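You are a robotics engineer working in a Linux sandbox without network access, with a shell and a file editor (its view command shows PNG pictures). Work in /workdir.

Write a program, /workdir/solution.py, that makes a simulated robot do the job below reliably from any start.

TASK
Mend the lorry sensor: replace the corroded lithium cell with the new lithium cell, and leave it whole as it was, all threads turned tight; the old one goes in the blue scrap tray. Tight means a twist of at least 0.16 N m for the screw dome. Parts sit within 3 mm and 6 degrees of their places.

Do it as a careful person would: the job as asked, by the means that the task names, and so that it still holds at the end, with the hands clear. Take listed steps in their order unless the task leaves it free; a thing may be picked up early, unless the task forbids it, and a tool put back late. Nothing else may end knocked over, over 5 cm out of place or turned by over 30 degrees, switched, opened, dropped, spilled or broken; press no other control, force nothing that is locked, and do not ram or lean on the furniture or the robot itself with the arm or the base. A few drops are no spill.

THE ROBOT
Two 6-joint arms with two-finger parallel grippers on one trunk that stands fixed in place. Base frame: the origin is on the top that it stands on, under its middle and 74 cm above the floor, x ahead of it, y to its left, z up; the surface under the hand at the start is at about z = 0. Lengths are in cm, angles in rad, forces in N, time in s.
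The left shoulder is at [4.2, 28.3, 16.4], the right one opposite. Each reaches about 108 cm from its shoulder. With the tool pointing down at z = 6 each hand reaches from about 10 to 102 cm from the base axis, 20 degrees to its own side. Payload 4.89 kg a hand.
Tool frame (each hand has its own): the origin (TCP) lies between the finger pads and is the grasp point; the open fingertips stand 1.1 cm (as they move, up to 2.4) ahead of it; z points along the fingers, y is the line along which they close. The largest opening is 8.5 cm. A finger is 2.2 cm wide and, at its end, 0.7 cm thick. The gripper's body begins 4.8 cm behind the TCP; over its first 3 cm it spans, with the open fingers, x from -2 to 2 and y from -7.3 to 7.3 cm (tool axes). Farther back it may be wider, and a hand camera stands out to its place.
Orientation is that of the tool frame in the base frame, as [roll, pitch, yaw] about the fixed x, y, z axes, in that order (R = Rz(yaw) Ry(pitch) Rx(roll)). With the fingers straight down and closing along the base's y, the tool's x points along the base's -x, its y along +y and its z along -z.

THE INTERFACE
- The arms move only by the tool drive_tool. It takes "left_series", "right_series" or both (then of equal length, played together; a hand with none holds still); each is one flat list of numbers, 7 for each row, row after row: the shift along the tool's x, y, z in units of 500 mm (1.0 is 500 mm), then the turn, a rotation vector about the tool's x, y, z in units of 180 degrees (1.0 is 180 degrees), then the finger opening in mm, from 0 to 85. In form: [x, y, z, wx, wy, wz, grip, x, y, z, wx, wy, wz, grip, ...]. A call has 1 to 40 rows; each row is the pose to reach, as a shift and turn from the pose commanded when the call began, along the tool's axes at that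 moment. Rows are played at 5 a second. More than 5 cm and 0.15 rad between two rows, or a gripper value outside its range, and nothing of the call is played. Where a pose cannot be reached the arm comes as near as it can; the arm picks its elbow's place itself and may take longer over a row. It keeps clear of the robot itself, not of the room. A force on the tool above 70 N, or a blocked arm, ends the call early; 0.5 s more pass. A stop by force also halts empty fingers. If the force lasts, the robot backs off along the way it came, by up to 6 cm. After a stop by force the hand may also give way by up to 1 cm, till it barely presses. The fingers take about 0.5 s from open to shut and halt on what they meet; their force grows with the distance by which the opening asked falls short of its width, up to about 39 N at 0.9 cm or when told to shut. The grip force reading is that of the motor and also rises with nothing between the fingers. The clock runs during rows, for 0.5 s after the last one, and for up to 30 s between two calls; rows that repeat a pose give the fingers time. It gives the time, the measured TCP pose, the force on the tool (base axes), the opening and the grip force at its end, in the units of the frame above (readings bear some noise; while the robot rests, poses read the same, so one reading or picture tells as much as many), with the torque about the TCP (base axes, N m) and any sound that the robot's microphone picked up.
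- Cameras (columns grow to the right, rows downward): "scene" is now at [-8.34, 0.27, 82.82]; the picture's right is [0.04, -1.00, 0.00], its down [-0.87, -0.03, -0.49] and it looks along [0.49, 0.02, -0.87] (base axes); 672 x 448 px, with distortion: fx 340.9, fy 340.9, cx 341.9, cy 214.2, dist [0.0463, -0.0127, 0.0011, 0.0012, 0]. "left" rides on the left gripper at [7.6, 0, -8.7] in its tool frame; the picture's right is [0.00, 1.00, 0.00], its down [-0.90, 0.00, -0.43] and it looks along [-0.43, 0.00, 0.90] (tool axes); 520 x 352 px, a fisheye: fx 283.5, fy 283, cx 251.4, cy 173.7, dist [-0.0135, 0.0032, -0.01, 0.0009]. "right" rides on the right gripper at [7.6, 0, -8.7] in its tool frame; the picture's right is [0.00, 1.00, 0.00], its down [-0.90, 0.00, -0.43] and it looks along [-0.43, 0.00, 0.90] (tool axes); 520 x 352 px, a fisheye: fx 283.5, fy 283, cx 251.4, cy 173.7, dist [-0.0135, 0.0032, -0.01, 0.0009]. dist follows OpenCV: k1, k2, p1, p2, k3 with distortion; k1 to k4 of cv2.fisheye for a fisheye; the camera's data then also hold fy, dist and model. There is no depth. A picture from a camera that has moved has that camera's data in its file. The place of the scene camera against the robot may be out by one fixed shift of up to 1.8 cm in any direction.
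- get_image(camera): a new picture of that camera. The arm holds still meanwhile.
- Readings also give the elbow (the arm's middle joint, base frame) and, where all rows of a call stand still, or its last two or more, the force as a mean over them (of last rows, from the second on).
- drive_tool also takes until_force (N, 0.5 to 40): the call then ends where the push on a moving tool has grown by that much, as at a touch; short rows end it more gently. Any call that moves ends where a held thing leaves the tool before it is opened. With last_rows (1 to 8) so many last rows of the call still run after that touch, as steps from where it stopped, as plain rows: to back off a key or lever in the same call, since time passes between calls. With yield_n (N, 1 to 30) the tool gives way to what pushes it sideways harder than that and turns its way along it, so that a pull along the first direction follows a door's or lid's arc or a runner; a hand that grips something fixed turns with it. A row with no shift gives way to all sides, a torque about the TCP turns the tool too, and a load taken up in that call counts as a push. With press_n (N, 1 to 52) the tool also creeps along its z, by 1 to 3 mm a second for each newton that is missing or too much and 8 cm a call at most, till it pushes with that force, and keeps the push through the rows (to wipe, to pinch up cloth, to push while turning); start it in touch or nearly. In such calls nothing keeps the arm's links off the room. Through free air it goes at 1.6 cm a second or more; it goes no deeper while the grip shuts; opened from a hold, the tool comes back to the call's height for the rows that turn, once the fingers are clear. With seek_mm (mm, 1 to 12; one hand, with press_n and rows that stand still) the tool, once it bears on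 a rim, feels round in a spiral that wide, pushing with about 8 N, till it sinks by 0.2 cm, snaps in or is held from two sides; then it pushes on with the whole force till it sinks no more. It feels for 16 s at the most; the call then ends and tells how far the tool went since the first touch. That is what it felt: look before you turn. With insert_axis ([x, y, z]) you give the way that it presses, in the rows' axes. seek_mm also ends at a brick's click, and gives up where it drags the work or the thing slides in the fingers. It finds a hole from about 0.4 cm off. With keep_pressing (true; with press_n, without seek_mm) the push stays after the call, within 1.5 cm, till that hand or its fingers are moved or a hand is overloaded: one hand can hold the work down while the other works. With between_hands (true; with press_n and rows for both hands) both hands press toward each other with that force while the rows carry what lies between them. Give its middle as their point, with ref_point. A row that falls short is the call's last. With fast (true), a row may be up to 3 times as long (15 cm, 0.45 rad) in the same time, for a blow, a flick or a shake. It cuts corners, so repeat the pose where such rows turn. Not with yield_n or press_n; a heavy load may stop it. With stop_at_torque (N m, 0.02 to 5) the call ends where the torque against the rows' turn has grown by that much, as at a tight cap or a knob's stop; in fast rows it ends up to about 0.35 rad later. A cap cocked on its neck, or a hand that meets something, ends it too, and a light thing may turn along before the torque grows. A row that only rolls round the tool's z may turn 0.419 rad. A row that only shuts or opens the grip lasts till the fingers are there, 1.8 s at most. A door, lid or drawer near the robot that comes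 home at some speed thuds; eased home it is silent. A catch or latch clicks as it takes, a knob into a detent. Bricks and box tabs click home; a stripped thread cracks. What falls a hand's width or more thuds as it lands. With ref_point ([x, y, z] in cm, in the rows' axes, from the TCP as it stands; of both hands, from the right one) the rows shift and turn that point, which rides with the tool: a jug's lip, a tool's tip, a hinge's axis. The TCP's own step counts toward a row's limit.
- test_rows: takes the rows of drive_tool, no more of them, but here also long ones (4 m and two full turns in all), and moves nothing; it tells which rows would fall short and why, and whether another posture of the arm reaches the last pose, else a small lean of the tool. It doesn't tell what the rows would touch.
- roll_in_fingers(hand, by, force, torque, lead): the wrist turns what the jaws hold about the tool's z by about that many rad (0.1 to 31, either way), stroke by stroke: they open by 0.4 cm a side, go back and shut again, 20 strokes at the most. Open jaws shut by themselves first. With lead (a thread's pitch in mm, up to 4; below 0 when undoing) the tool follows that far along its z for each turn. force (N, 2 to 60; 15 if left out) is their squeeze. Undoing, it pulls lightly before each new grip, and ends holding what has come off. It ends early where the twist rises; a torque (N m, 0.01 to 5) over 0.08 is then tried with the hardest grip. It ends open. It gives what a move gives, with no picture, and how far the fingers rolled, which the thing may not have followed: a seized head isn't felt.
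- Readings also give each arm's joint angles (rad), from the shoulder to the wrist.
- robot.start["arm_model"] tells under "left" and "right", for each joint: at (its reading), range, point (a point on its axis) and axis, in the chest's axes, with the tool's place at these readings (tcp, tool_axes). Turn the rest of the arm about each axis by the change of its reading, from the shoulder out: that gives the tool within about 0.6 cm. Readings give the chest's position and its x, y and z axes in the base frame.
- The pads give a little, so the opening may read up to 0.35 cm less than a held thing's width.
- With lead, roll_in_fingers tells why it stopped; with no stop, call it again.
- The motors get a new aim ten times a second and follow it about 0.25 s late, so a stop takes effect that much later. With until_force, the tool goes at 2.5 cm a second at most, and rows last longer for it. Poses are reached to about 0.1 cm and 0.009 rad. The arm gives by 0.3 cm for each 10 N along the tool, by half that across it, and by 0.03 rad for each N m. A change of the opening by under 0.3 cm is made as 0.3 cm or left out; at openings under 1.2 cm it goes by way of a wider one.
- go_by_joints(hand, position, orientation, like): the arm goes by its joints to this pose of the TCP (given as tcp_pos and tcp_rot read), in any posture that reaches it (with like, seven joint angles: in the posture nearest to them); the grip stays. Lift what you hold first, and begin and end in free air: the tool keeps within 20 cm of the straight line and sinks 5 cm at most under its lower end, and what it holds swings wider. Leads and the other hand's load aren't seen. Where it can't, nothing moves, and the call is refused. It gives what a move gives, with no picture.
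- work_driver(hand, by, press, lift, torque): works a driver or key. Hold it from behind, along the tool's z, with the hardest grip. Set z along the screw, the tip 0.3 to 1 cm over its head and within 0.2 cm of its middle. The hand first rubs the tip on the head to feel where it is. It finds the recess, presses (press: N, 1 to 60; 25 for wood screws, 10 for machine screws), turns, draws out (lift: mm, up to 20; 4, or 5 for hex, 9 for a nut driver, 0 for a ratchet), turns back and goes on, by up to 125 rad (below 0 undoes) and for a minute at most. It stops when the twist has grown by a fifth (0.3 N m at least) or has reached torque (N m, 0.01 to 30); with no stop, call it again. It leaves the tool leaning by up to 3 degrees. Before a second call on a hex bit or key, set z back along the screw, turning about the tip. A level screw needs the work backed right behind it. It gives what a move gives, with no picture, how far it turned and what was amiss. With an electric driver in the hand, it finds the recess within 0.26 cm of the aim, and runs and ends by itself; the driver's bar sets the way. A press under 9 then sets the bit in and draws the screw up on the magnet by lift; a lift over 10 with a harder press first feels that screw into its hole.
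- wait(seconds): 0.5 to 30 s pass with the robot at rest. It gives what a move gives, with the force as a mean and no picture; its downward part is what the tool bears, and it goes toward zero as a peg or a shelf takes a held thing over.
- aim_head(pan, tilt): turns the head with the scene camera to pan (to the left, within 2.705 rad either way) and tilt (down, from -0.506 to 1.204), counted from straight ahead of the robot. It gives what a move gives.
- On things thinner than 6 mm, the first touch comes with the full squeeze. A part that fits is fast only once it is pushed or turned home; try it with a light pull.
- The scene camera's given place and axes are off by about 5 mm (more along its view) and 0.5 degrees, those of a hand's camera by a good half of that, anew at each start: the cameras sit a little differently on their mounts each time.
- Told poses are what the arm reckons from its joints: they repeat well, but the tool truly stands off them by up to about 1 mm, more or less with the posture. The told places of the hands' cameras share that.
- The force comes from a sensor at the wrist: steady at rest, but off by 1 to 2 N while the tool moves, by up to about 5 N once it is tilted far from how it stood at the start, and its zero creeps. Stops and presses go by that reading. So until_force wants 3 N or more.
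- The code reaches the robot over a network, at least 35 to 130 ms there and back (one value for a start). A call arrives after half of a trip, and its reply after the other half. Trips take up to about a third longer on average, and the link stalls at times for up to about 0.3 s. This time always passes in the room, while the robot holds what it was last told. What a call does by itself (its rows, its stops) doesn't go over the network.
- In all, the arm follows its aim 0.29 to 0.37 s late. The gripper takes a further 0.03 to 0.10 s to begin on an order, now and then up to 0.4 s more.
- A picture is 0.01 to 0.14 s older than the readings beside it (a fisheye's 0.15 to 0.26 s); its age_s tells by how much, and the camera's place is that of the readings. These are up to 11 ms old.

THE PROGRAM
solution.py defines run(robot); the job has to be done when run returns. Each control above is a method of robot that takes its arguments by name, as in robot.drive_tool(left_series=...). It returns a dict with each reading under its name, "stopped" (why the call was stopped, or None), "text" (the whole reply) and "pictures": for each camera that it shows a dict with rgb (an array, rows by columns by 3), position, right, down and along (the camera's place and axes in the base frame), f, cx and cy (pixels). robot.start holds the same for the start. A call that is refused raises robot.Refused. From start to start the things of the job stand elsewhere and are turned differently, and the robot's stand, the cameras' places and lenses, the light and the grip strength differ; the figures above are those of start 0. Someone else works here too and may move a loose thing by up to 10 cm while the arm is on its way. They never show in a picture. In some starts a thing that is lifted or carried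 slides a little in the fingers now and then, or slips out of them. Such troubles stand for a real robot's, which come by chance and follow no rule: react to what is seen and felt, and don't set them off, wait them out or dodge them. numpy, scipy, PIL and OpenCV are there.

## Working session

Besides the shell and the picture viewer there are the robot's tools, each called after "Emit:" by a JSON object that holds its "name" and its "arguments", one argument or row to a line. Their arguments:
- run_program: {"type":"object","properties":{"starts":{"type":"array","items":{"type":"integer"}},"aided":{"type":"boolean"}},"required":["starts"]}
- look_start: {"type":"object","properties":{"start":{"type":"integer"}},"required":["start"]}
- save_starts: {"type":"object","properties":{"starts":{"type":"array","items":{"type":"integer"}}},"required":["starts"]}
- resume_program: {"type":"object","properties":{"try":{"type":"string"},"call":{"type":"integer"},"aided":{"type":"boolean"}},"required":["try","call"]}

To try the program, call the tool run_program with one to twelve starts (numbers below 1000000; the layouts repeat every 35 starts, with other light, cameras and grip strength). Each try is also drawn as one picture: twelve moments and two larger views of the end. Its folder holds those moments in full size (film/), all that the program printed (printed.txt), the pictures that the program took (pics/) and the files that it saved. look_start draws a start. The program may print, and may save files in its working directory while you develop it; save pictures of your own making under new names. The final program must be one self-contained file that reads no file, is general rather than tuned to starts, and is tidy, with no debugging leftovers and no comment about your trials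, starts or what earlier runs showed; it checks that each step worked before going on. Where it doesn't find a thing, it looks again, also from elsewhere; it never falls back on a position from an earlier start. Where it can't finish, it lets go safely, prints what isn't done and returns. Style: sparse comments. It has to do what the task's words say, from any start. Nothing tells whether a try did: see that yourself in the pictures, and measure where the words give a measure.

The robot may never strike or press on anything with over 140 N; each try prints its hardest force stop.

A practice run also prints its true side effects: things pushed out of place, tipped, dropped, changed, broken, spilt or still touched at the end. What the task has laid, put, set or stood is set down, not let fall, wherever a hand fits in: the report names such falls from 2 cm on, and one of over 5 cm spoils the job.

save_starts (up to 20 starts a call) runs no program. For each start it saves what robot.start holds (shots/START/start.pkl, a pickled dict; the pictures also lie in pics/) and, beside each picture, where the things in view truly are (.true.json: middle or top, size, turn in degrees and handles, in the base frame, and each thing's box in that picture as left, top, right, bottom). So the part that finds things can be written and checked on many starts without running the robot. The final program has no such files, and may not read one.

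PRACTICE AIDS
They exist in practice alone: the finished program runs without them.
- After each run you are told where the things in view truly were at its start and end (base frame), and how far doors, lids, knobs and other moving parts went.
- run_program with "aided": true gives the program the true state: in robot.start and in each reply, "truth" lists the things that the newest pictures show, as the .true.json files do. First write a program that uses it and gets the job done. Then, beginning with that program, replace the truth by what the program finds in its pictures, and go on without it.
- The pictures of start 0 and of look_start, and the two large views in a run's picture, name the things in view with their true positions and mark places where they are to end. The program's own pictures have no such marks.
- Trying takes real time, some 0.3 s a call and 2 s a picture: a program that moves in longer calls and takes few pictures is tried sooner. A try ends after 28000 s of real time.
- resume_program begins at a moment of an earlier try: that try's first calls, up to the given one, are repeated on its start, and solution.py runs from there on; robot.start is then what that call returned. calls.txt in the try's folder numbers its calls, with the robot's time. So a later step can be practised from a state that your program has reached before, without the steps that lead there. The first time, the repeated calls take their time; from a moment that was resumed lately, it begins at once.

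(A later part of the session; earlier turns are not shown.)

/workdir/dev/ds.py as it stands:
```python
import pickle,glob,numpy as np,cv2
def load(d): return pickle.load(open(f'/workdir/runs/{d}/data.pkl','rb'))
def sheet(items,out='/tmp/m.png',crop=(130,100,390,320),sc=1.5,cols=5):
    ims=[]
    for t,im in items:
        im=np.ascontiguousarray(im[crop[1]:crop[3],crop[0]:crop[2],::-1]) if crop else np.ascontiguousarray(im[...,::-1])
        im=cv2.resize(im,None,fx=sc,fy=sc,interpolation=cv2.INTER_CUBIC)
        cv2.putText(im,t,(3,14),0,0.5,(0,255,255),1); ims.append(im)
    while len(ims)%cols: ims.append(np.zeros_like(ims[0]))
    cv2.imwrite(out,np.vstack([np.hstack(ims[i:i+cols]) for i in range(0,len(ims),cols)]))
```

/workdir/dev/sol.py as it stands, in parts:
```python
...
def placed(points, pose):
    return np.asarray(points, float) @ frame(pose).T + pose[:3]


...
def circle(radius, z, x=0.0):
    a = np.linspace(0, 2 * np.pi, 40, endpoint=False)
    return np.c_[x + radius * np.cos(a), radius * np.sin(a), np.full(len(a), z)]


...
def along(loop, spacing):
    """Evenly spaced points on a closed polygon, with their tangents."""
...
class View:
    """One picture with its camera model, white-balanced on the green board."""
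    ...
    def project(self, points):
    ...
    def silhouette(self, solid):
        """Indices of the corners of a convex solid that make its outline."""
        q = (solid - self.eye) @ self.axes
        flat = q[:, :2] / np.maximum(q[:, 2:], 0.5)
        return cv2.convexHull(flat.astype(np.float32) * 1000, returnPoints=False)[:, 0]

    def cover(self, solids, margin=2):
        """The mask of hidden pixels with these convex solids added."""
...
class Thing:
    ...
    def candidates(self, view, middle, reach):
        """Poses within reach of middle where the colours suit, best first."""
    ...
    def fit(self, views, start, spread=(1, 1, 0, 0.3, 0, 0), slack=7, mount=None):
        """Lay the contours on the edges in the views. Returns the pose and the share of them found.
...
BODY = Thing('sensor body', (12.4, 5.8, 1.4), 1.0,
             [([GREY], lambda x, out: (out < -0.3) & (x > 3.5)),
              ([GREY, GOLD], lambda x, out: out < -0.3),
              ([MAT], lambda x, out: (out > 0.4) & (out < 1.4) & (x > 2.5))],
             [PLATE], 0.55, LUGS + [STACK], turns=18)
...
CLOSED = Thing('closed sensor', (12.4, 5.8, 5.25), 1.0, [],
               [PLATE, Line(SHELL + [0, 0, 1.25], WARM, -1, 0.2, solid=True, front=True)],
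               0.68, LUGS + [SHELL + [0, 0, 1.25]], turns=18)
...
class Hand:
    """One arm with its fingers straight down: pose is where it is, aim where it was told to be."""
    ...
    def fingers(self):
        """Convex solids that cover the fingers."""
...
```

```bash
cd /workdir/runs/016_start10 && sed -n 1,70p log.txt | cut -c1-190
```

```text
   6.5  > survey [sensor body,scrap tray,new cell]
   9.3   = spot view0 scrap tray [31.25 11.5   1.1 ] 43 -> [29.34 -0.55  1.1   2.62]
   9.3       shares 0.61
   9.3   = spot view0 sensor body [31.25 11.5   1.1 ] 43 -> [42.48  5.33  1.1   1.14]
   9.3       shares 0.84 0.64 0.68 0.64 0.45
   9.3   = spot view0 new cell [31.25 11.5   1.1 ] 43 -> [39.35 -6.58  1.1   1.57]
   9.3       shares 0.85 0.46 0.61 0.51
   9.3  > calibrate
   9.3   > find sensor body
  13.0    = spot view1 sensor body [42.48  5.33  1.1   1.14] 12 -> None
  13.0        shares 0.50 0.75 0.43 0.46
  13.0    > search sensor body
  14.6     = spot view2 sensor body [42.48  5.33  1.1   1.14] 14 -> None
  14.6         shares 0.62 0.51 0.53 0.51
  16.6     = spot view3 sensor body [42.48  5.33  1.1   1.14] 14 -> None
  16.6         shares 0.46 0.50 0.45 0.40
  16.6     > survey [sensor body]
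  19.5      = spot view4 sensor body [31.25 11.5   1.1 ] 43 -> [42.49  5.25  1.1   1.14]
  19.5          shares 0.89 0.63 0.58 0.65 0.48 0.85
  22.8    = spot view5 sensor body [42.49  5.25  1.1   1.14] 12 -> None
  22.8        shares 0.45 0.72 0.43 0.48
  22.8    > search sensor body
  24.4     = spot view6 sensor body [42.49  5.25  1.1   1.14] 14 -> [42.34  5.58  1.1   1.15]
  24.4         shares 0.60 0.58 0.51 0.57
  25.9    = spot view7 sensor body [42.34  5.58  1.1   1.15] 12 -> None
  25.9        shares 0.49 0.74 0.42 0.46 0.47
  25.9    > search sensor body
  27.5     = spot view8 sensor body [42.34  5.58  1.1   1.15] 14 -> [42.32  5.5   1.1   1.15]
  27.5         shares 0.66 0.61 0.53 0.63
  29.1    = spot view9 sensor body [42.32  5.5   1.1   1.15] 12 -> None
  29.1        shares 0.42 0.77 0.42 0.54
  29.1    > search sensor body
  30.7     = spot view10 sensor body [42.32  5.5   1.1   1.15] 14 -> None
  30.7         shares 0.65 0.53 0.53 0.50
  32.6     = spot view11 sensor body [42.32  5.5   1.1   1.15] 14 -> None
  32.6         shares 0.46 0.49 0.46 0.42
  32.6     > survey [sensor body]
  35.6      = spot view12 sensor body [31.25 11.5   1.1 ] 43 -> [42.48  5.21  1.1   1.14]
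  35.6          shares 0.88 0.62 0.62 0.63 0.48 0.87
  39.0    = spot view13 sensor body [42.48  5.21  1.1   1.14] 12 -> None
  39.0        shares 0.48 0.74 0.43 0.45
  39.0    > search sensor body
  40.5     = spot view14 sensor body [42.48  5.21  1.1   1.14] 14 -> [42.36  5.56  1.1   1.15]
  40.5         shares 0.62 0.64 0.52 0.57
  40.5    !! TROUBLE the sensor body could not be measured
  40.5  > recover
  40.5  > survey [sensor body,scrap tray,new cell]
  43.5   = spot view15 scrap tray [31.25 11.5   1.1 ] 43 -> [29.42 -0.62  1.1   2.62]
  43.5       shares 0.61 0.64
  43.5   = spot view15 sensor body [31.25 11.5   1.1 ] 43 -> [42.51  5.26  1.1   1.14]
  43.5       shares 0.93 0.59 0.61 0.64 0.50 0.89
  43.5   = spot view15 new cell [31.25 11.5   1.1 ] 43 -> [39.41 -6.6   1.1   1.57]
  43.5       shares 0.84 0.70 0.60 0.52 0.83
  43.5  > calibrate
  43.5   > find sensor body
  47.3    = spot view16 sensor body [42.51  5.26  1.1   1.14] 12 -> None
  47.3        shares 0.48 0.73 0.43
  47.3    > search sensor body
  48.9     = spot view17 sensor body [42.51  5.26  1.1   1.14] 14 -> None
  48.9         shares 0.64 0.48 0.54 0.49
  50.8     = spot view18 sensor body [42.51  5.26  1.1   1.14] 14 -> None
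  50.8         shares 0.47 0.47
  50.8     > survey [sensor body]
  53.8      = spot view19 sensor body [31.25 11.5   1.1 ] 43 -> [42.49  5.28  1.1   1.14]
  53.8          shares 0.88 0.60 0.66 0.64 0.49 0.94
  57.2    = spot view20 sensor body [42.49  5.28  1.1   1.14] 12 -> None
  57.2        shares 0.46 0.74 0.42 0.41
  57.2    > search sensor body
  58.8     = spot view21 sensor body [42.49  5.28  1.1   1.14] 14 -> None
  58.8         shares 0.65 0.54 0.53 0.54
```

```bash
cd /workdir/runs/016_start10 && awk '$1>560' log.txt | cut -c1-170 | grep -v shares | head -150
```

```text
 560.5       #438  [42.27, 5.41, 6.25] y1.16 F [-0.9, 0.2, 0.8] M 0.0 op 2.44  
 561.6       #439  [42.27, 5.41, 6.24] y1.16 F [-0.6, -0.1, 1.1] M -0.01 op 2.44  
 564.1       #440 {'until_force': 5} [42.24, 5.45, 5.72] y1.16 F [-0.5, 0.1, 2.8] M 0.0 op 2.44 stopped in row 8 (right hand): TOUCH's line,  
 564.1    > release
 566.7  > put_in new cell
 566.7   > locate new cell
 566.7    > find sensor body
 567.8     = spot view173 sensor body [42.26  5.45  1.1   1.16] 12 -> [42.24  5.46  1.1   1.16]
 567.8      fit new cell [view173] [42.24  5.46  3.1   1.16] -> [42.27  5.44  3.1   1.16] 0.92
 567.8  > put_in cell clamp
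 567.8   > locate cell clamp
 567.8    > find cell clamp
 570.0     = spot view174 cell clamp [ 41.85 -13.48   1.1    1.16] 12 -> [ 41.85 -13.51   1.1    1.16]
 571.7      fit cell clamp [view174,view175] [ 41.85 -13.51   1.1    1.16] -> [ 41.86 -13.49   1.06   1.16] 0.91
 571.7      fit cell clamp [view174,view175] [ 41.86 -13.49   1.1    1.16] -> [ 41.86 -13.5    1.1    1.16] 0.91
 571.7   > pick cell clamp [ 41.86 -13.5    1.1    1.16]
 576.4        #450 {'until_force': 6} [41.92, -13.58, 4.07] y1.17 F [-0.9, -0.2, 1.0] M 0.01 op 2.8  
 577.9        #451 {'until_force': 6} [41.87, -13.46, 3.61] y1.16 F [-0.1, -0.3, 0.6] M 0.01 op 2.8  
 581.8        #454  [41.82, -13.57, 3.65] y1.16 F [-0.5, 0.1, 1.1] M -0.01 op 1.4  
 581.8    = grip cell clamp [ 41.86 -13.5    1.1    1.16] 1.16 0.15 -> -0.70
 581.8      fit cell clamp [view176] [ 41.85 -13.5    1.1    1.16] -> [ 41.84 -13.55   1.1    1.16] 0.78
 583.8       #456  [41.84, -13.54, 4.37] y1.16 F [-0.1, 0.1, 0.2] M -0.03 op 1.4  
 585.5       #457  [41.8, -13.57, 8.41] y1.16 F [0.1, -0.2, 0.1] M 0.0 op 1.4  
 585.5   > insert
 585.5    > find sensor body
 588.6        #458  [42.26, 5.39, 8.41] y1.17 F [-0.2, -0.5, 0.3] M 0.01 op 1.4  
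 588.6     = spot view177 sensor body [42.24  5.46  1.1   1.16] 12 -> [42.25  5.47  1.1   1.16]
 588.6       fit cell clamp [view178] [42.28  5.41  5.86  1.17] -> [42.27  5.4   5.86  1.16] 0.77
 588.6    = slid view178 -> 0.01
 590.1       #461  [42.26, 5.37, 8.27] y1.16 F [-0.5, -0.9, 0.4] M 0.0 op 1.4  
 591.3       #462  [42.17, 5.4, 8.17] y1.17 F [-0.1, -0.7, 1.0] M 0.01 op 1.4  
 592.4       #463  [42.27, 5.5, 7.98] y1.17 F [-0.5, -0.3, 1.1] M 0.01 op 1.4  
 596.6       #464 {'until_force': 5} [42.29, 5.49, 6.37] y1.17 F [-0.3, 0.4, 2.4] M 0.0 op 1.4 stopped in row 17 (right hand): TOUCH's line, 
 596.6    > release
 599.3  > put_in cell clamp
 599.3   > locate cell clamp
 599.3    > find sensor body
 600.4     = spot view179 sensor body [42.25  5.47  1.1   1.16] 12 -> [42.26  5.47  1.1   1.16]
 600.4      fit cell clamp [view179] [42.26  5.47  3.9   1.16] -> [42.28  5.5   3.9   1.17] 0.73
 600.4  > put_in radio board
 600.4   > locate radio board
 600.4    > find radio board
 602.2     = spot view180 radio board [38.25 16.43  1.1   1.16] 12 -> [38.26 16.39  1.1   1.18]
 604.2      fit radio board [view180,view181] [38.26 16.39  1.1   1.18] -> [38.28 16.45  0.96  1.16] 0.97
 604.2      fit radio board [view180,view181] [38.28 16.45  1.1   1.16] -> [38.27 16.42  1.1   1.16] 0.95
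 604.2   > pick radio board [38.27 16.42  1.1   1.16]
 608.8        #474 {'until_force': 6} [38.27, 16.33, 4.17] y1.16 F [-0.1, 0.2, 1.1] M 0.0 op 3.4  
 610.1        #475 {'until_force': 6} [38.31, 16.45, 3.79] y1.17 F [-0.2, 0.1, 1.2] M 0.01 op 3.4  
 614.1        #478  [38.18, 16.39, 3.76] y1.16 F [-0.3, -0.2, 0.8] M 0.0 op 2.0  
 614.1    = grip radio board [38.27 16.42  1.1   1.16] 1.16 0.32 -> -0.90
 614.1      fit radio board [view182] [38.2  16.44  1.1   1.16] -> [38.21 16.42  1.1   1.16] 0.97
 615.9       #480  [38.24, 16.44, 4.46] y1.16 F [0.1, 0.1, -0.3] M -0.01 op 2.0  
 617.6       #481  [38.22, 16.45, 8.51] y1.16 F [-0.6, 0.0, -0.6] M 0.0 op 2.0  
 617.6   > insert
 617.6    > find sensor body
 619.8        #482  [42.23, 5.39, 8.5] y1.16 F [-0.9, 1.0, 0.1] M -0.02 op 2.0  
 619.8     = spot view183 sensor body [42.26  5.47  1.1   1.16] 12 -> [42.25  5.45  1.1   1.16]
 619.8       fit radio board [view184] [42.26  5.42  5.84  1.16] -> [42.27  5.42  5.84  1.16] 0.94
 619.8    = slid view184 -> 0.01
 621.3       #485  [42.22, 5.4, 8.49] y1.16 F [-0.5, 1.1, -0.2] M -0.02 op 2.0  
 622.4       #486  [42.34, 5.38, 8.19] y1.16 F [0.5, 0.1, 0.7] M -0.01 op 2.0  
 623.5       #487  [42.22, 5.41, 8.22] y1.16 F [0.0, -0.5, 0.9] M 0.0 op 2.0  
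 626.4       #488 {'until_force': 5} [42.23, 5.42, 7.33] y1.16 F [-0.1, -0.6, 2.1] M 0.02 op 2.0 stopped in row 10 (right hand): TOUCH's line, 
 626.4    > release
 629.0  > put_in radio board
 629.0   > locate radio board
 629.0    > find sensor body
 630.2     = spot view185 sensor body [42.25  5.45  1.1   1.16] 12 -> [42.28  5.44  1.1   1.16]
 630.2      fit radio board [view185] [42.28  5.44  4.7   1.16] -> [42.29  5.45  4.7   1.16] 0.99
 630.2  > put_in screw dome
 630.2   > locate screw dome
 630.2    > find screw dome
 632.8     = spot view186 screw dome [33.81  8.48  1.1   1.16] 12 -> [33.78  8.46  1.1   1.16]
 634.3      fit screw dome [view186,view187] [33.78  8.46  1.1   1.16] -> [33.75  8.5   1.04  1.16] 0.86
 634.3      fit screw dome [view186,view187] [33.75  8.5   1.1   1.16] -> [33.76  8.48  1.1   1.16] 0.87
 634.3   > pick screw dome [33.76  8.48  1.1   1.16]
 638.5        #498 {'until_force': 6} [33.76, 8.37, 5.3] y2.08 F [-0.6, -0.1, 0.8] M 0.01 op 7.2  
 639.8        #499 {'until_force': 6} [33.82, 8.53, 5.02] y2.07 F [-0.4, -0.5, 0.1] M 0.0 op 7.2  
 643.7        #502  [33.69, 8.47, 5.05] y2.07 F [-0.1, -0.1, 4.1] M 0.03 op 5.8  
 643.7    = grip screw dome [33.76  8.48  1.1   1.16] 2.07 2.00 -> -0.70
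 643.7      fit screw dome [view188] [33.7   8.45  1.1   2.07] -> [33.71  8.44  1.1   2.07] 0.84
 645.6       #504  [33.69, 8.45, 5.7] y2.07 F [-0.2, 0.1, -0.1] M -0.02 op 5.8  
 647.3       #505  [33.65, 8.44, 10.18] y2.07 F [-0.3, 0.4, -0.6] M -0.01 op 5.8  
 647.3   > insert
 647.3    > find sensor body
 649.7        #506  [42.28, 5.42, 10.13] y1.16 F [-0.6, 0.3, 0.7] M 0.0 op 5.8  
 649.7     = spot view189 sensor body [42.28  5.44  1.1   1.16] 12 -> [42.26  5.47  1.1   1.16]
 649.7       fit screw dome [view190] [42.27  5.38  6.18  1.16] -> [42.29  5.41  6.18  1.16] 0.77
 649.7    = slid view190 -> 0.03
 651.1       #509  [42.28, 5.41, 10.22] y1.16 F [-1.2, 0.1, 0.6] M 0.0 op 5.8  
 652.3       #510  [42.3, 5.5, 10.03] y1.16 F [-0.7, -0.5, 0.8] M 0.0 op 5.8  
 653.4       #511  [42.2, 5.53, 9.79] y1.16 F [-0.2, -0.3, 0.9] M 0.0 op 5.8  
 658.7       #512 {'until_force': 5} [42.25, 5.51, 6.99] y1.16 F [-0.2, -0.9, 0.7] M 0.01 op 5.8  
 660.7       #513 {'until_force': 5} [42.24, 5.49, 6.55] y1.15 F [-0.3, 0.5, 1.5] M 0.0 op 5.8 stopped in row 6 (right hand): TOUCH's line,  
 660.7    > release
 663.4  > put_in screw dome
 663.4   > locate screw dome
 663.4    > find sensor body
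 664.5     = spot view191 sensor body [42.26  5.47  1.1   1.16] 12 -> [42.21  5.41  1.1   1.16]
 664.5      fit screw dome [view191] [42.21  5.41  2.73  1.16] -> [42.22  5.4   2.73  1.16] 0.79
 664.5  > tighten
 664.5   > find sensor body
 665.9    = spot view192 sensor body [42.21  5.41  1.1   1.16] 12 -> [42.21  5.4   1.1   1.16]
 672.9       #521 {'until_force': 6} [42.27, 5.35, 6.82] y3.49 F [-0.1, -0.1, 0.5] M 0.01 op 7.2  
 674.2       #522 {'until_force': 6} [42.18, 5.4, 6.45] y3.49 F [-0.4, -0.3, 1.3] M 0.01 op 7.2  
 678.1       #525  [42.23, 5.38, 6.48] y3.49 F [-2.0, 0.4, 0.9] M 0.01 op 5.76  
 678.1   = grip screw dome [42.21  5.4   2.55  1.16] 3.49 2.00 -> -1.30
 679.7      #526 {'press_n': 14} [42.25, 5.39, 6.44] y3.49 F [-4.1, -2.3, 13.8] M -0.05 op 5.76  
 684.8      #527 {'press_n': 14, 'stop_at_torque': 0.25} [42.35, 5.43, 6.27] y0.70 F [-0.5, -0.7, 14.3] M 0.04 op 5.76  
 689.9      #528 {'press_n': 14, 'stop_at_torque': 0.25} [42.27, 5.4, 6.04] y-2.10 F [1.6, -1.0, 13.5] M 0.04 op 5.76  
 693.2  > tighten
 693.2   > find sensor body
 700.1    = spot view193 sensor body [42.21  5.4   1.1   1.16] 12 -> [42.28  5.4   1.1   1.16]
 707.0       #535 {'until_force': 6} [42.04, 5.42, 6.26] y3.49 F [-0.7, 0.2, 0.7] M 0.0 op 7.28  
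 708.3       #536 {'until_force': 6} [42.26, 5.32, 6.39] y3.49 F [-0.6, 0.3, -0.2] M -0.01 op 7.28  
 712.2       #539  [42.26, 5.38, 6.48] y3.50 F [-1.1, -0.1, 0.0] M -0.01 op 5.8  
 712.2   = grip screw dome [42.28  5.4   2.55  1.16] 3.49 2.00 -> -0.00
 713.8      #540 {'press_n': 14} [42.31, 5.41, 6.33] y3.50 F [-2.6, -2.8, 11.4] M -0.03 op 5.8  
 718.9      #541 {'press_n': 14, 'stop_at_torque': 0.25} [42.29, 5.43, 6.14] y0.69 F [-1.7, 0.8, 11.9] M 0.04 op 5.8  
 721.7      #542 {'press_n': 14, 'stop_at_torque': 0.25} [42.3, 5.44, 5.92] y-0.37 F [-0.6, -0.4, 1.2] M -0.1 op 5.76 stopped in row 10 (right hand): the torque gr 
 723.2      #543 {'press_n': 15} [42.3, 5.46, 5.91] y-0.37 F [-3.7, -2.6, 15.6] M -0.09 op 5.76  
 724.3      #544  [42.34, 5.47, 5.76] y-0.37 F [-4.3, -3.8, 19.8] M -0.03 op 5.76  
 725.4      #545  [42.38, 5.45, 5.64] y-0.40 F [-3.2, -3.2, 17.5] M 0.13 op 5.76  
 726.5      #546  [42.38, 5.47, 5.53] y-0.44 F [-1.3, -3.7, 15.5] M 0.23 op 5.76  
 727.7      #547  [42.38, 5.48, 5.48] y-0.48 F [-0.5, -3.4, 11.9] M 0.29 op 5.72  
 728.8      #548  [42.37, 5.48, 5.48] y-0.52 F [0.3, -0.7, 11.5] M 0.29 op 5.72  
 730.0      #549  [42.36, 5.48, 5.42] y-0.55 F [-1.1, 0.0, 12.2] M 0.48 op 5.72  
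 733.1  > inspect
 733.1   > find sensor body
 736.9    = spot view194 sensor body [42.28  5.4   1.1   1.16] 12 -> [42.32  5.49  1.1   1.18]
 744.0     fit screw dome [view194,view195] [42.32  5.49  2.35  1.18] -> [42.33  5.51  2.34  1.18] 0.89
 744.0  > recover
```

```bash
cd /workdir/dev && cat > u1.py <<'E'
from sol import *
import ds,sys
D=ds.load('016_start10')
def mk(d):
    v=View(d['pic'],*d['told'],d['mount'])
    h=Hand.__new__(Hand); h.opening=d['op']; h.pose=np.r_[d['pose'][0],0,0,0]; h.axes=d['pose'][1]
    v.hidden=v.cover(h.fingers(),3); return v
def draw(v,thing,pose,im,col=(255,0,0)):
    for l in thing.lines:
        loop=l.points[v.silhouette(placed(l.points,pose))] if l.solid else l.points
        uv=v.project(placed(along(loop,0.2)[0],pose))
        for u in uv: cv2.circle(im,(int(round(u[0])),int(round(u[1]))),1,col,-1)
if __name__=='__main__':
  items=[]
  for n in (0,1,2,5):
    d=D[n]; v=mk(d); im=d['pic']['rgb'].copy()
    known=np.array([42.48,5.33,1.1,1.14,0,0])
    for s in BODY.candidates(v,known,12)+[known]:
        p,sh=BODY.fit([v],s,slack=12); p2,sh2=CLOSED.fit([v],s,slack=12)
        print(n,s.round(2)[:4],p.round(2)[:4],round(sh,2),p2.round(2)[:4],round(sh2,2))
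        draw(v,BODY,p,im)
    items.append((str(n),im))
  ds.sheet(items,crop=None,sc=1.5,cols=2)
E
python3 u1.py
```

```text
0 [42.48  5.33  1.1   1.22] [42.48  5.33  1.1   1.14] 0.82 [42.48  5.35  1.1   1.14] 0.9
0 [51.78  3.53  1.1   1.57] [52.41  3.21  1.1   1.56] 0.68 [52.39  1.87  1.1   1.56] 0.38
0 [51.48 13.13  1.1   1.57] [52.43 13.44  1.1   1.57] 0.65 [52.41 12.82  1.1   1.58] 0.36
0 [51.18 -2.77  1.1   1.4 ] [52.34 -2.48  1.1   1.56] 0.49 [52.31 -3.48  1.1   1.56] 0.27
0 [42.48  5.33  1.1   1.14] [42.48  5.33  1.1   1.14] 0.86 [42.48  5.35  1.1   1.14] 0.91
1 [42.48  5.63  1.1   1.05] [42.22  5.44  1.1   1.14] 0.48 [42.28  5.46  1.1   1.13] 0.43
1 [51.78 12.83  1.1   1.57] [52.45 13.34  1.1   1.57] 0.72 [52.45 13.02  1.1   1.57] 0.38
1 [51.48 -2.47  1.1   1.57] [52.36 -2.31  1.1   1.56] 0.4 [52.36 -2.52  1.1   1.56] 0.24
1 [54.18  3.23  1.1   0.  ] [54.18  3.23  1.1   0.  ] 0.0 [54.18  3.23  1.1   0.  ] 0.0
1 [42.48  5.33  1.1   1.14] [42.22  5.44  1.1   1.14] 0.47 [42.27  5.44  1.1   1.14] 0.53
2 [51.48 11.03  1.1   1.57] [52.47 10.95  1.1   1.57] 0.65 [52.47 11.51  1.1   1.57] 0.33
2 [41.58  5.93  1.1   1.4 ] [42.33  5.53  1.1   1.15] 0.53 [42.36  5.55  1.1   1.15] 0.47
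2 [51.48 -1.27  1.1   1.57] [52.41 -1.1   1.1   1.57] 0.36 [52.41 -1.09  1.1   1.57] 0.18
2 [42.48  5.33  1.1   1.14] [42.33  5.54  1.1   1.15] 0.47 [42.36  5.57  1.1   1.15] 0.42
5 [42.48  5.63  1.1   1.05] [42.24  5.44  1.1   1.14] 0.47 [42.3   5.44  1.1   1.13] 0.5
5 [51.78 12.83  1.1   1.57] [52.47 12.88  1.1   1.57] 0.73 [52.47 12.94  1.1   1.57] 0.38
5 [51.48 -1.87  1.1   1.57] [52.4  -1.65  1.1   1.57] 0.45 [52.4  -1.74  1.1   1.57] 0.25
5 [54.18  3.83  1.1   0.  ] [54.18  3.83  1.1   0.  ] 0.0 [55.17  4.36  1.1   0.21] 0.15
5 [42.48  5.33  1.1   1.14] [42.25  5.44  1.1   1.14] 0.44 [42.3   5.43  1.1   1.13] 0.48
```

View /tmp/m.png

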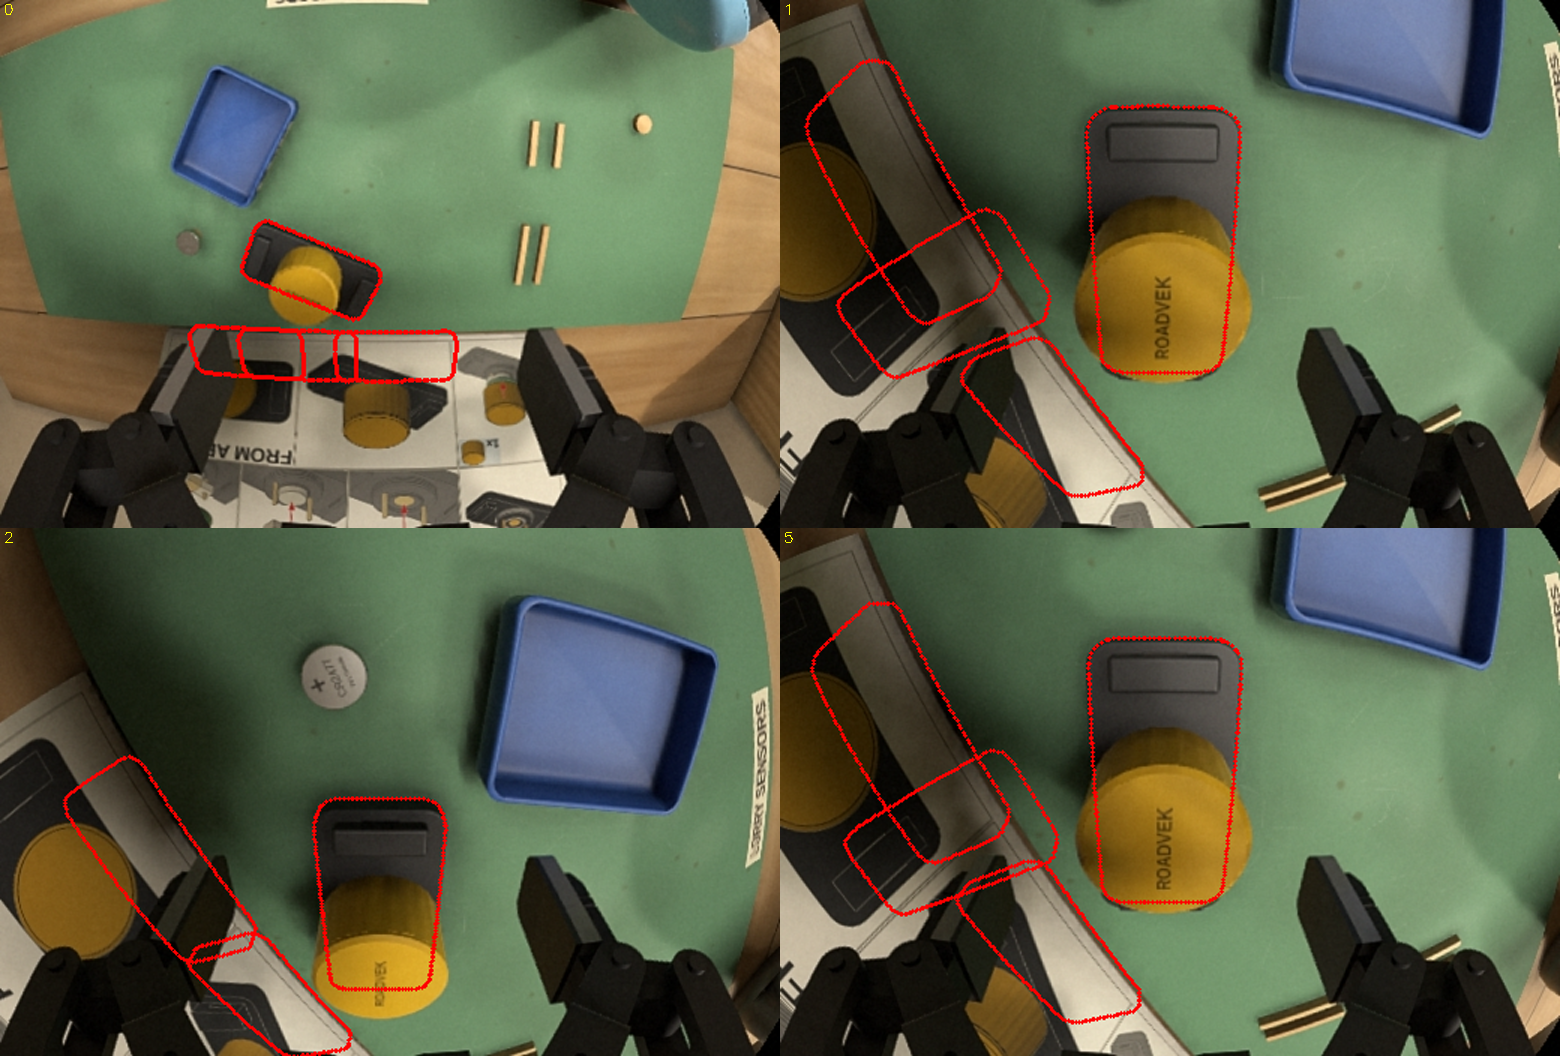

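```bash
cd /workdir/runs/016_start10 && awk '$1>296 && $1<400' log.txt | cut -c1-150 | head -90; grep -A1 "spot.*sensor body" log.txt | awk '$1>330' | grep shares | awk '{print $1,$3,$4,$5,$6}' | tr '\n' ';'
```

```text
 299.7    = spot view132 sensor body [42.45  5.28  1.1   1.14] 12 -> None
 299.7        shares 0.48 0.74 0.43 0.45
 299.7    > search sensor body
 301.3     = spot view133 sensor body [42.45  5.28  1.1   1.14] 14 -> None
 301.3         shares 0.62 0.54 0.54 0.50
 303.3     = spot view134 sensor body [42.45  5.28  1.1   1.14] 14 -> None
 303.3         shares 0.47 0.50 0.47 0.43
 303.3     > survey [sensor body]
 306.3      = spot view135 sensor body [31.25 11.5   1.1 ] 43 -> [42.46  5.32  1.1   1.14]
 306.3          shares 0.93 0.63 0.67 0.65 0.46 0.95
 309.7    = spot view136 sensor body [42.46  5.32  1.1   1.14] 12 -> None
 309.7        shares 0.46 0.73 0.43 0.47
 309.7    > search sensor body
 311.3     = spot view137 sensor body [42.46  5.32  1.1   1.14] 14 -> [42.34  5.57  1.1   1.14]
 311.3         shares 0.65 0.54 0.52 0.57
 312.9    = spot view138 sensor body [42.34  5.57  1.1   1.14] 12 -> None
 312.9        shares 0.42 0.77 0.44 0.46
 312.9    > search sensor body
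 314.6     = spot view139 sensor body [42.34  5.57  1.1   1.14] 14 -> [42.33  5.55  1.1   1.15]
 314.6         shares 0.66 0.59 0.53 0.54
 316.2    = spot view140 sensor body [42.33  5.55  1.1   1.15] 12 -> [42.25  5.42  1.1   1.15]
 316.2        shares 0.49 0.75 0.43 0.45 0.55
 335.0     fit closed sensor [view141,view142,view143,view144,view145,view146] [42.25  5.42  1.1   1.15] -> [42.3   5.42  1.1   1.14] 0.82
 335.0  > unscrew
 335.0   > find sensor body
 340.7    = spot view147 sensor body [42.3   5.42  1.1   1.14] 12 -> [42.31  5.41  1.1   1.14]
 340.7        shares 0.79 0.73 0.43 0.77
 349.9       #304 {'until_force': 6} [42.27, 5.43, 6.56] y-2.11 F [-0.3, -0.3, 0.6] M 0.01 op 7.2  
 351.3       #305 {'until_force': 6} [42.31, 5.42, 6.27] y-2.11 F [0.0, -0.3, 1.2] M 0.01 op 7.2  
 355.2       #308  [42.32, 5.41, 6.26] y-2.11 F [0.3, -0.5, 0.2] M 0.0 op 5.76  
 355.2   = grip screw dome [42.31  5.41  2.35  1.14] -2.11 2.00 -> -1.20
 356.7      #309 {'press_n': 16} [42.38, 5.47, 5.92] y-2.11 F [-1.7, -1.1, 11.9] M -0.14 op 5.76  
 358.9      #310 {'press_n': 16} [42.32, 5.45, 5.84] y-1.31 F [-2.1, -1.0, 16.6] M -0.05 op 5.76  
 364.0      #311 {'press_n': 10} [42.35, 5.32, 5.94] y1.49 F [2.8, 0.7, 9.3] M -0.04 op 5.76  
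 367.9      #312 {'press_n': 10} [42.37, 5.42, 5.99] y3.49 F [3.7, -0.8, 11.0] M -0.05 op 5.76  
 369.7   > find sensor body
 375.5    = spot view148 sensor body [42.31  5.41  1.1   1.14] 12 -> [42.32  5.4   1.1   1.15]
 375.5        shares 0.72 0.43 0.81 0.71
 384.8       #319 {'until_force': 6} [42.2, 5.4, 6.36] y-2.11 F [0.2, -0.1, 0.5] M 0.0 op 7.28  
 385.9       #320 {'until_force': 6} [42.28, 5.38, 6.49] y-2.11 F [-0.2, -0.6, 0.4] M -0.01 op 7.28  
 389.8       #323  [42.26, 5.38, 6.53] y-2.11 F [-0.3, -0.9, 2.9] M -0.01 op 5.76  
 389.8   = grip screw dome [42.32  5.4   2.57  1.15] -2.11 2.00 -> -0.50
 391.4      #324 {'press_n': 10} [42.26, 5.39, 6.53] y-2.11 F [-1.7, -2.3, 9.8] M 0.01 op 5.76  
 396.6      #325 {'press_n': 10} [42.36, 5.51, 6.6] y0.69 F [-2.4, 1.3, 9.7] M -0.04 op 5.76  
340.7 0.79 0.73 0.43 0.77;375.5 0.72 0.43 0.81 0.71;409.7 0.70 0.44 0.82 0.70;437.0 0.98 0.81 0.44 0.46;464.8 0.97 0.44 0.96 ;493.6 0.96 0.44 0.97 ;557.9 0.97 0.46 0.43 0.99;567.8 1.00 0.41 0.99 ;588.6 0.94 0.45 0.46 0.98;600.4 0.99 0.43 1.00 ;619.8 0.92 0.44 0.53 0.92;630.2 0.98 0.43 0.47 0.98;649.7 0.42 0.95  ;664.5 0.74 0.81 0.43 0.75;665.9 0.73 0.43 0.83 0.74;700.1 0.74 0.43 0.83 0.74;736.9 0.75 0.45 0.82 0.75;
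```

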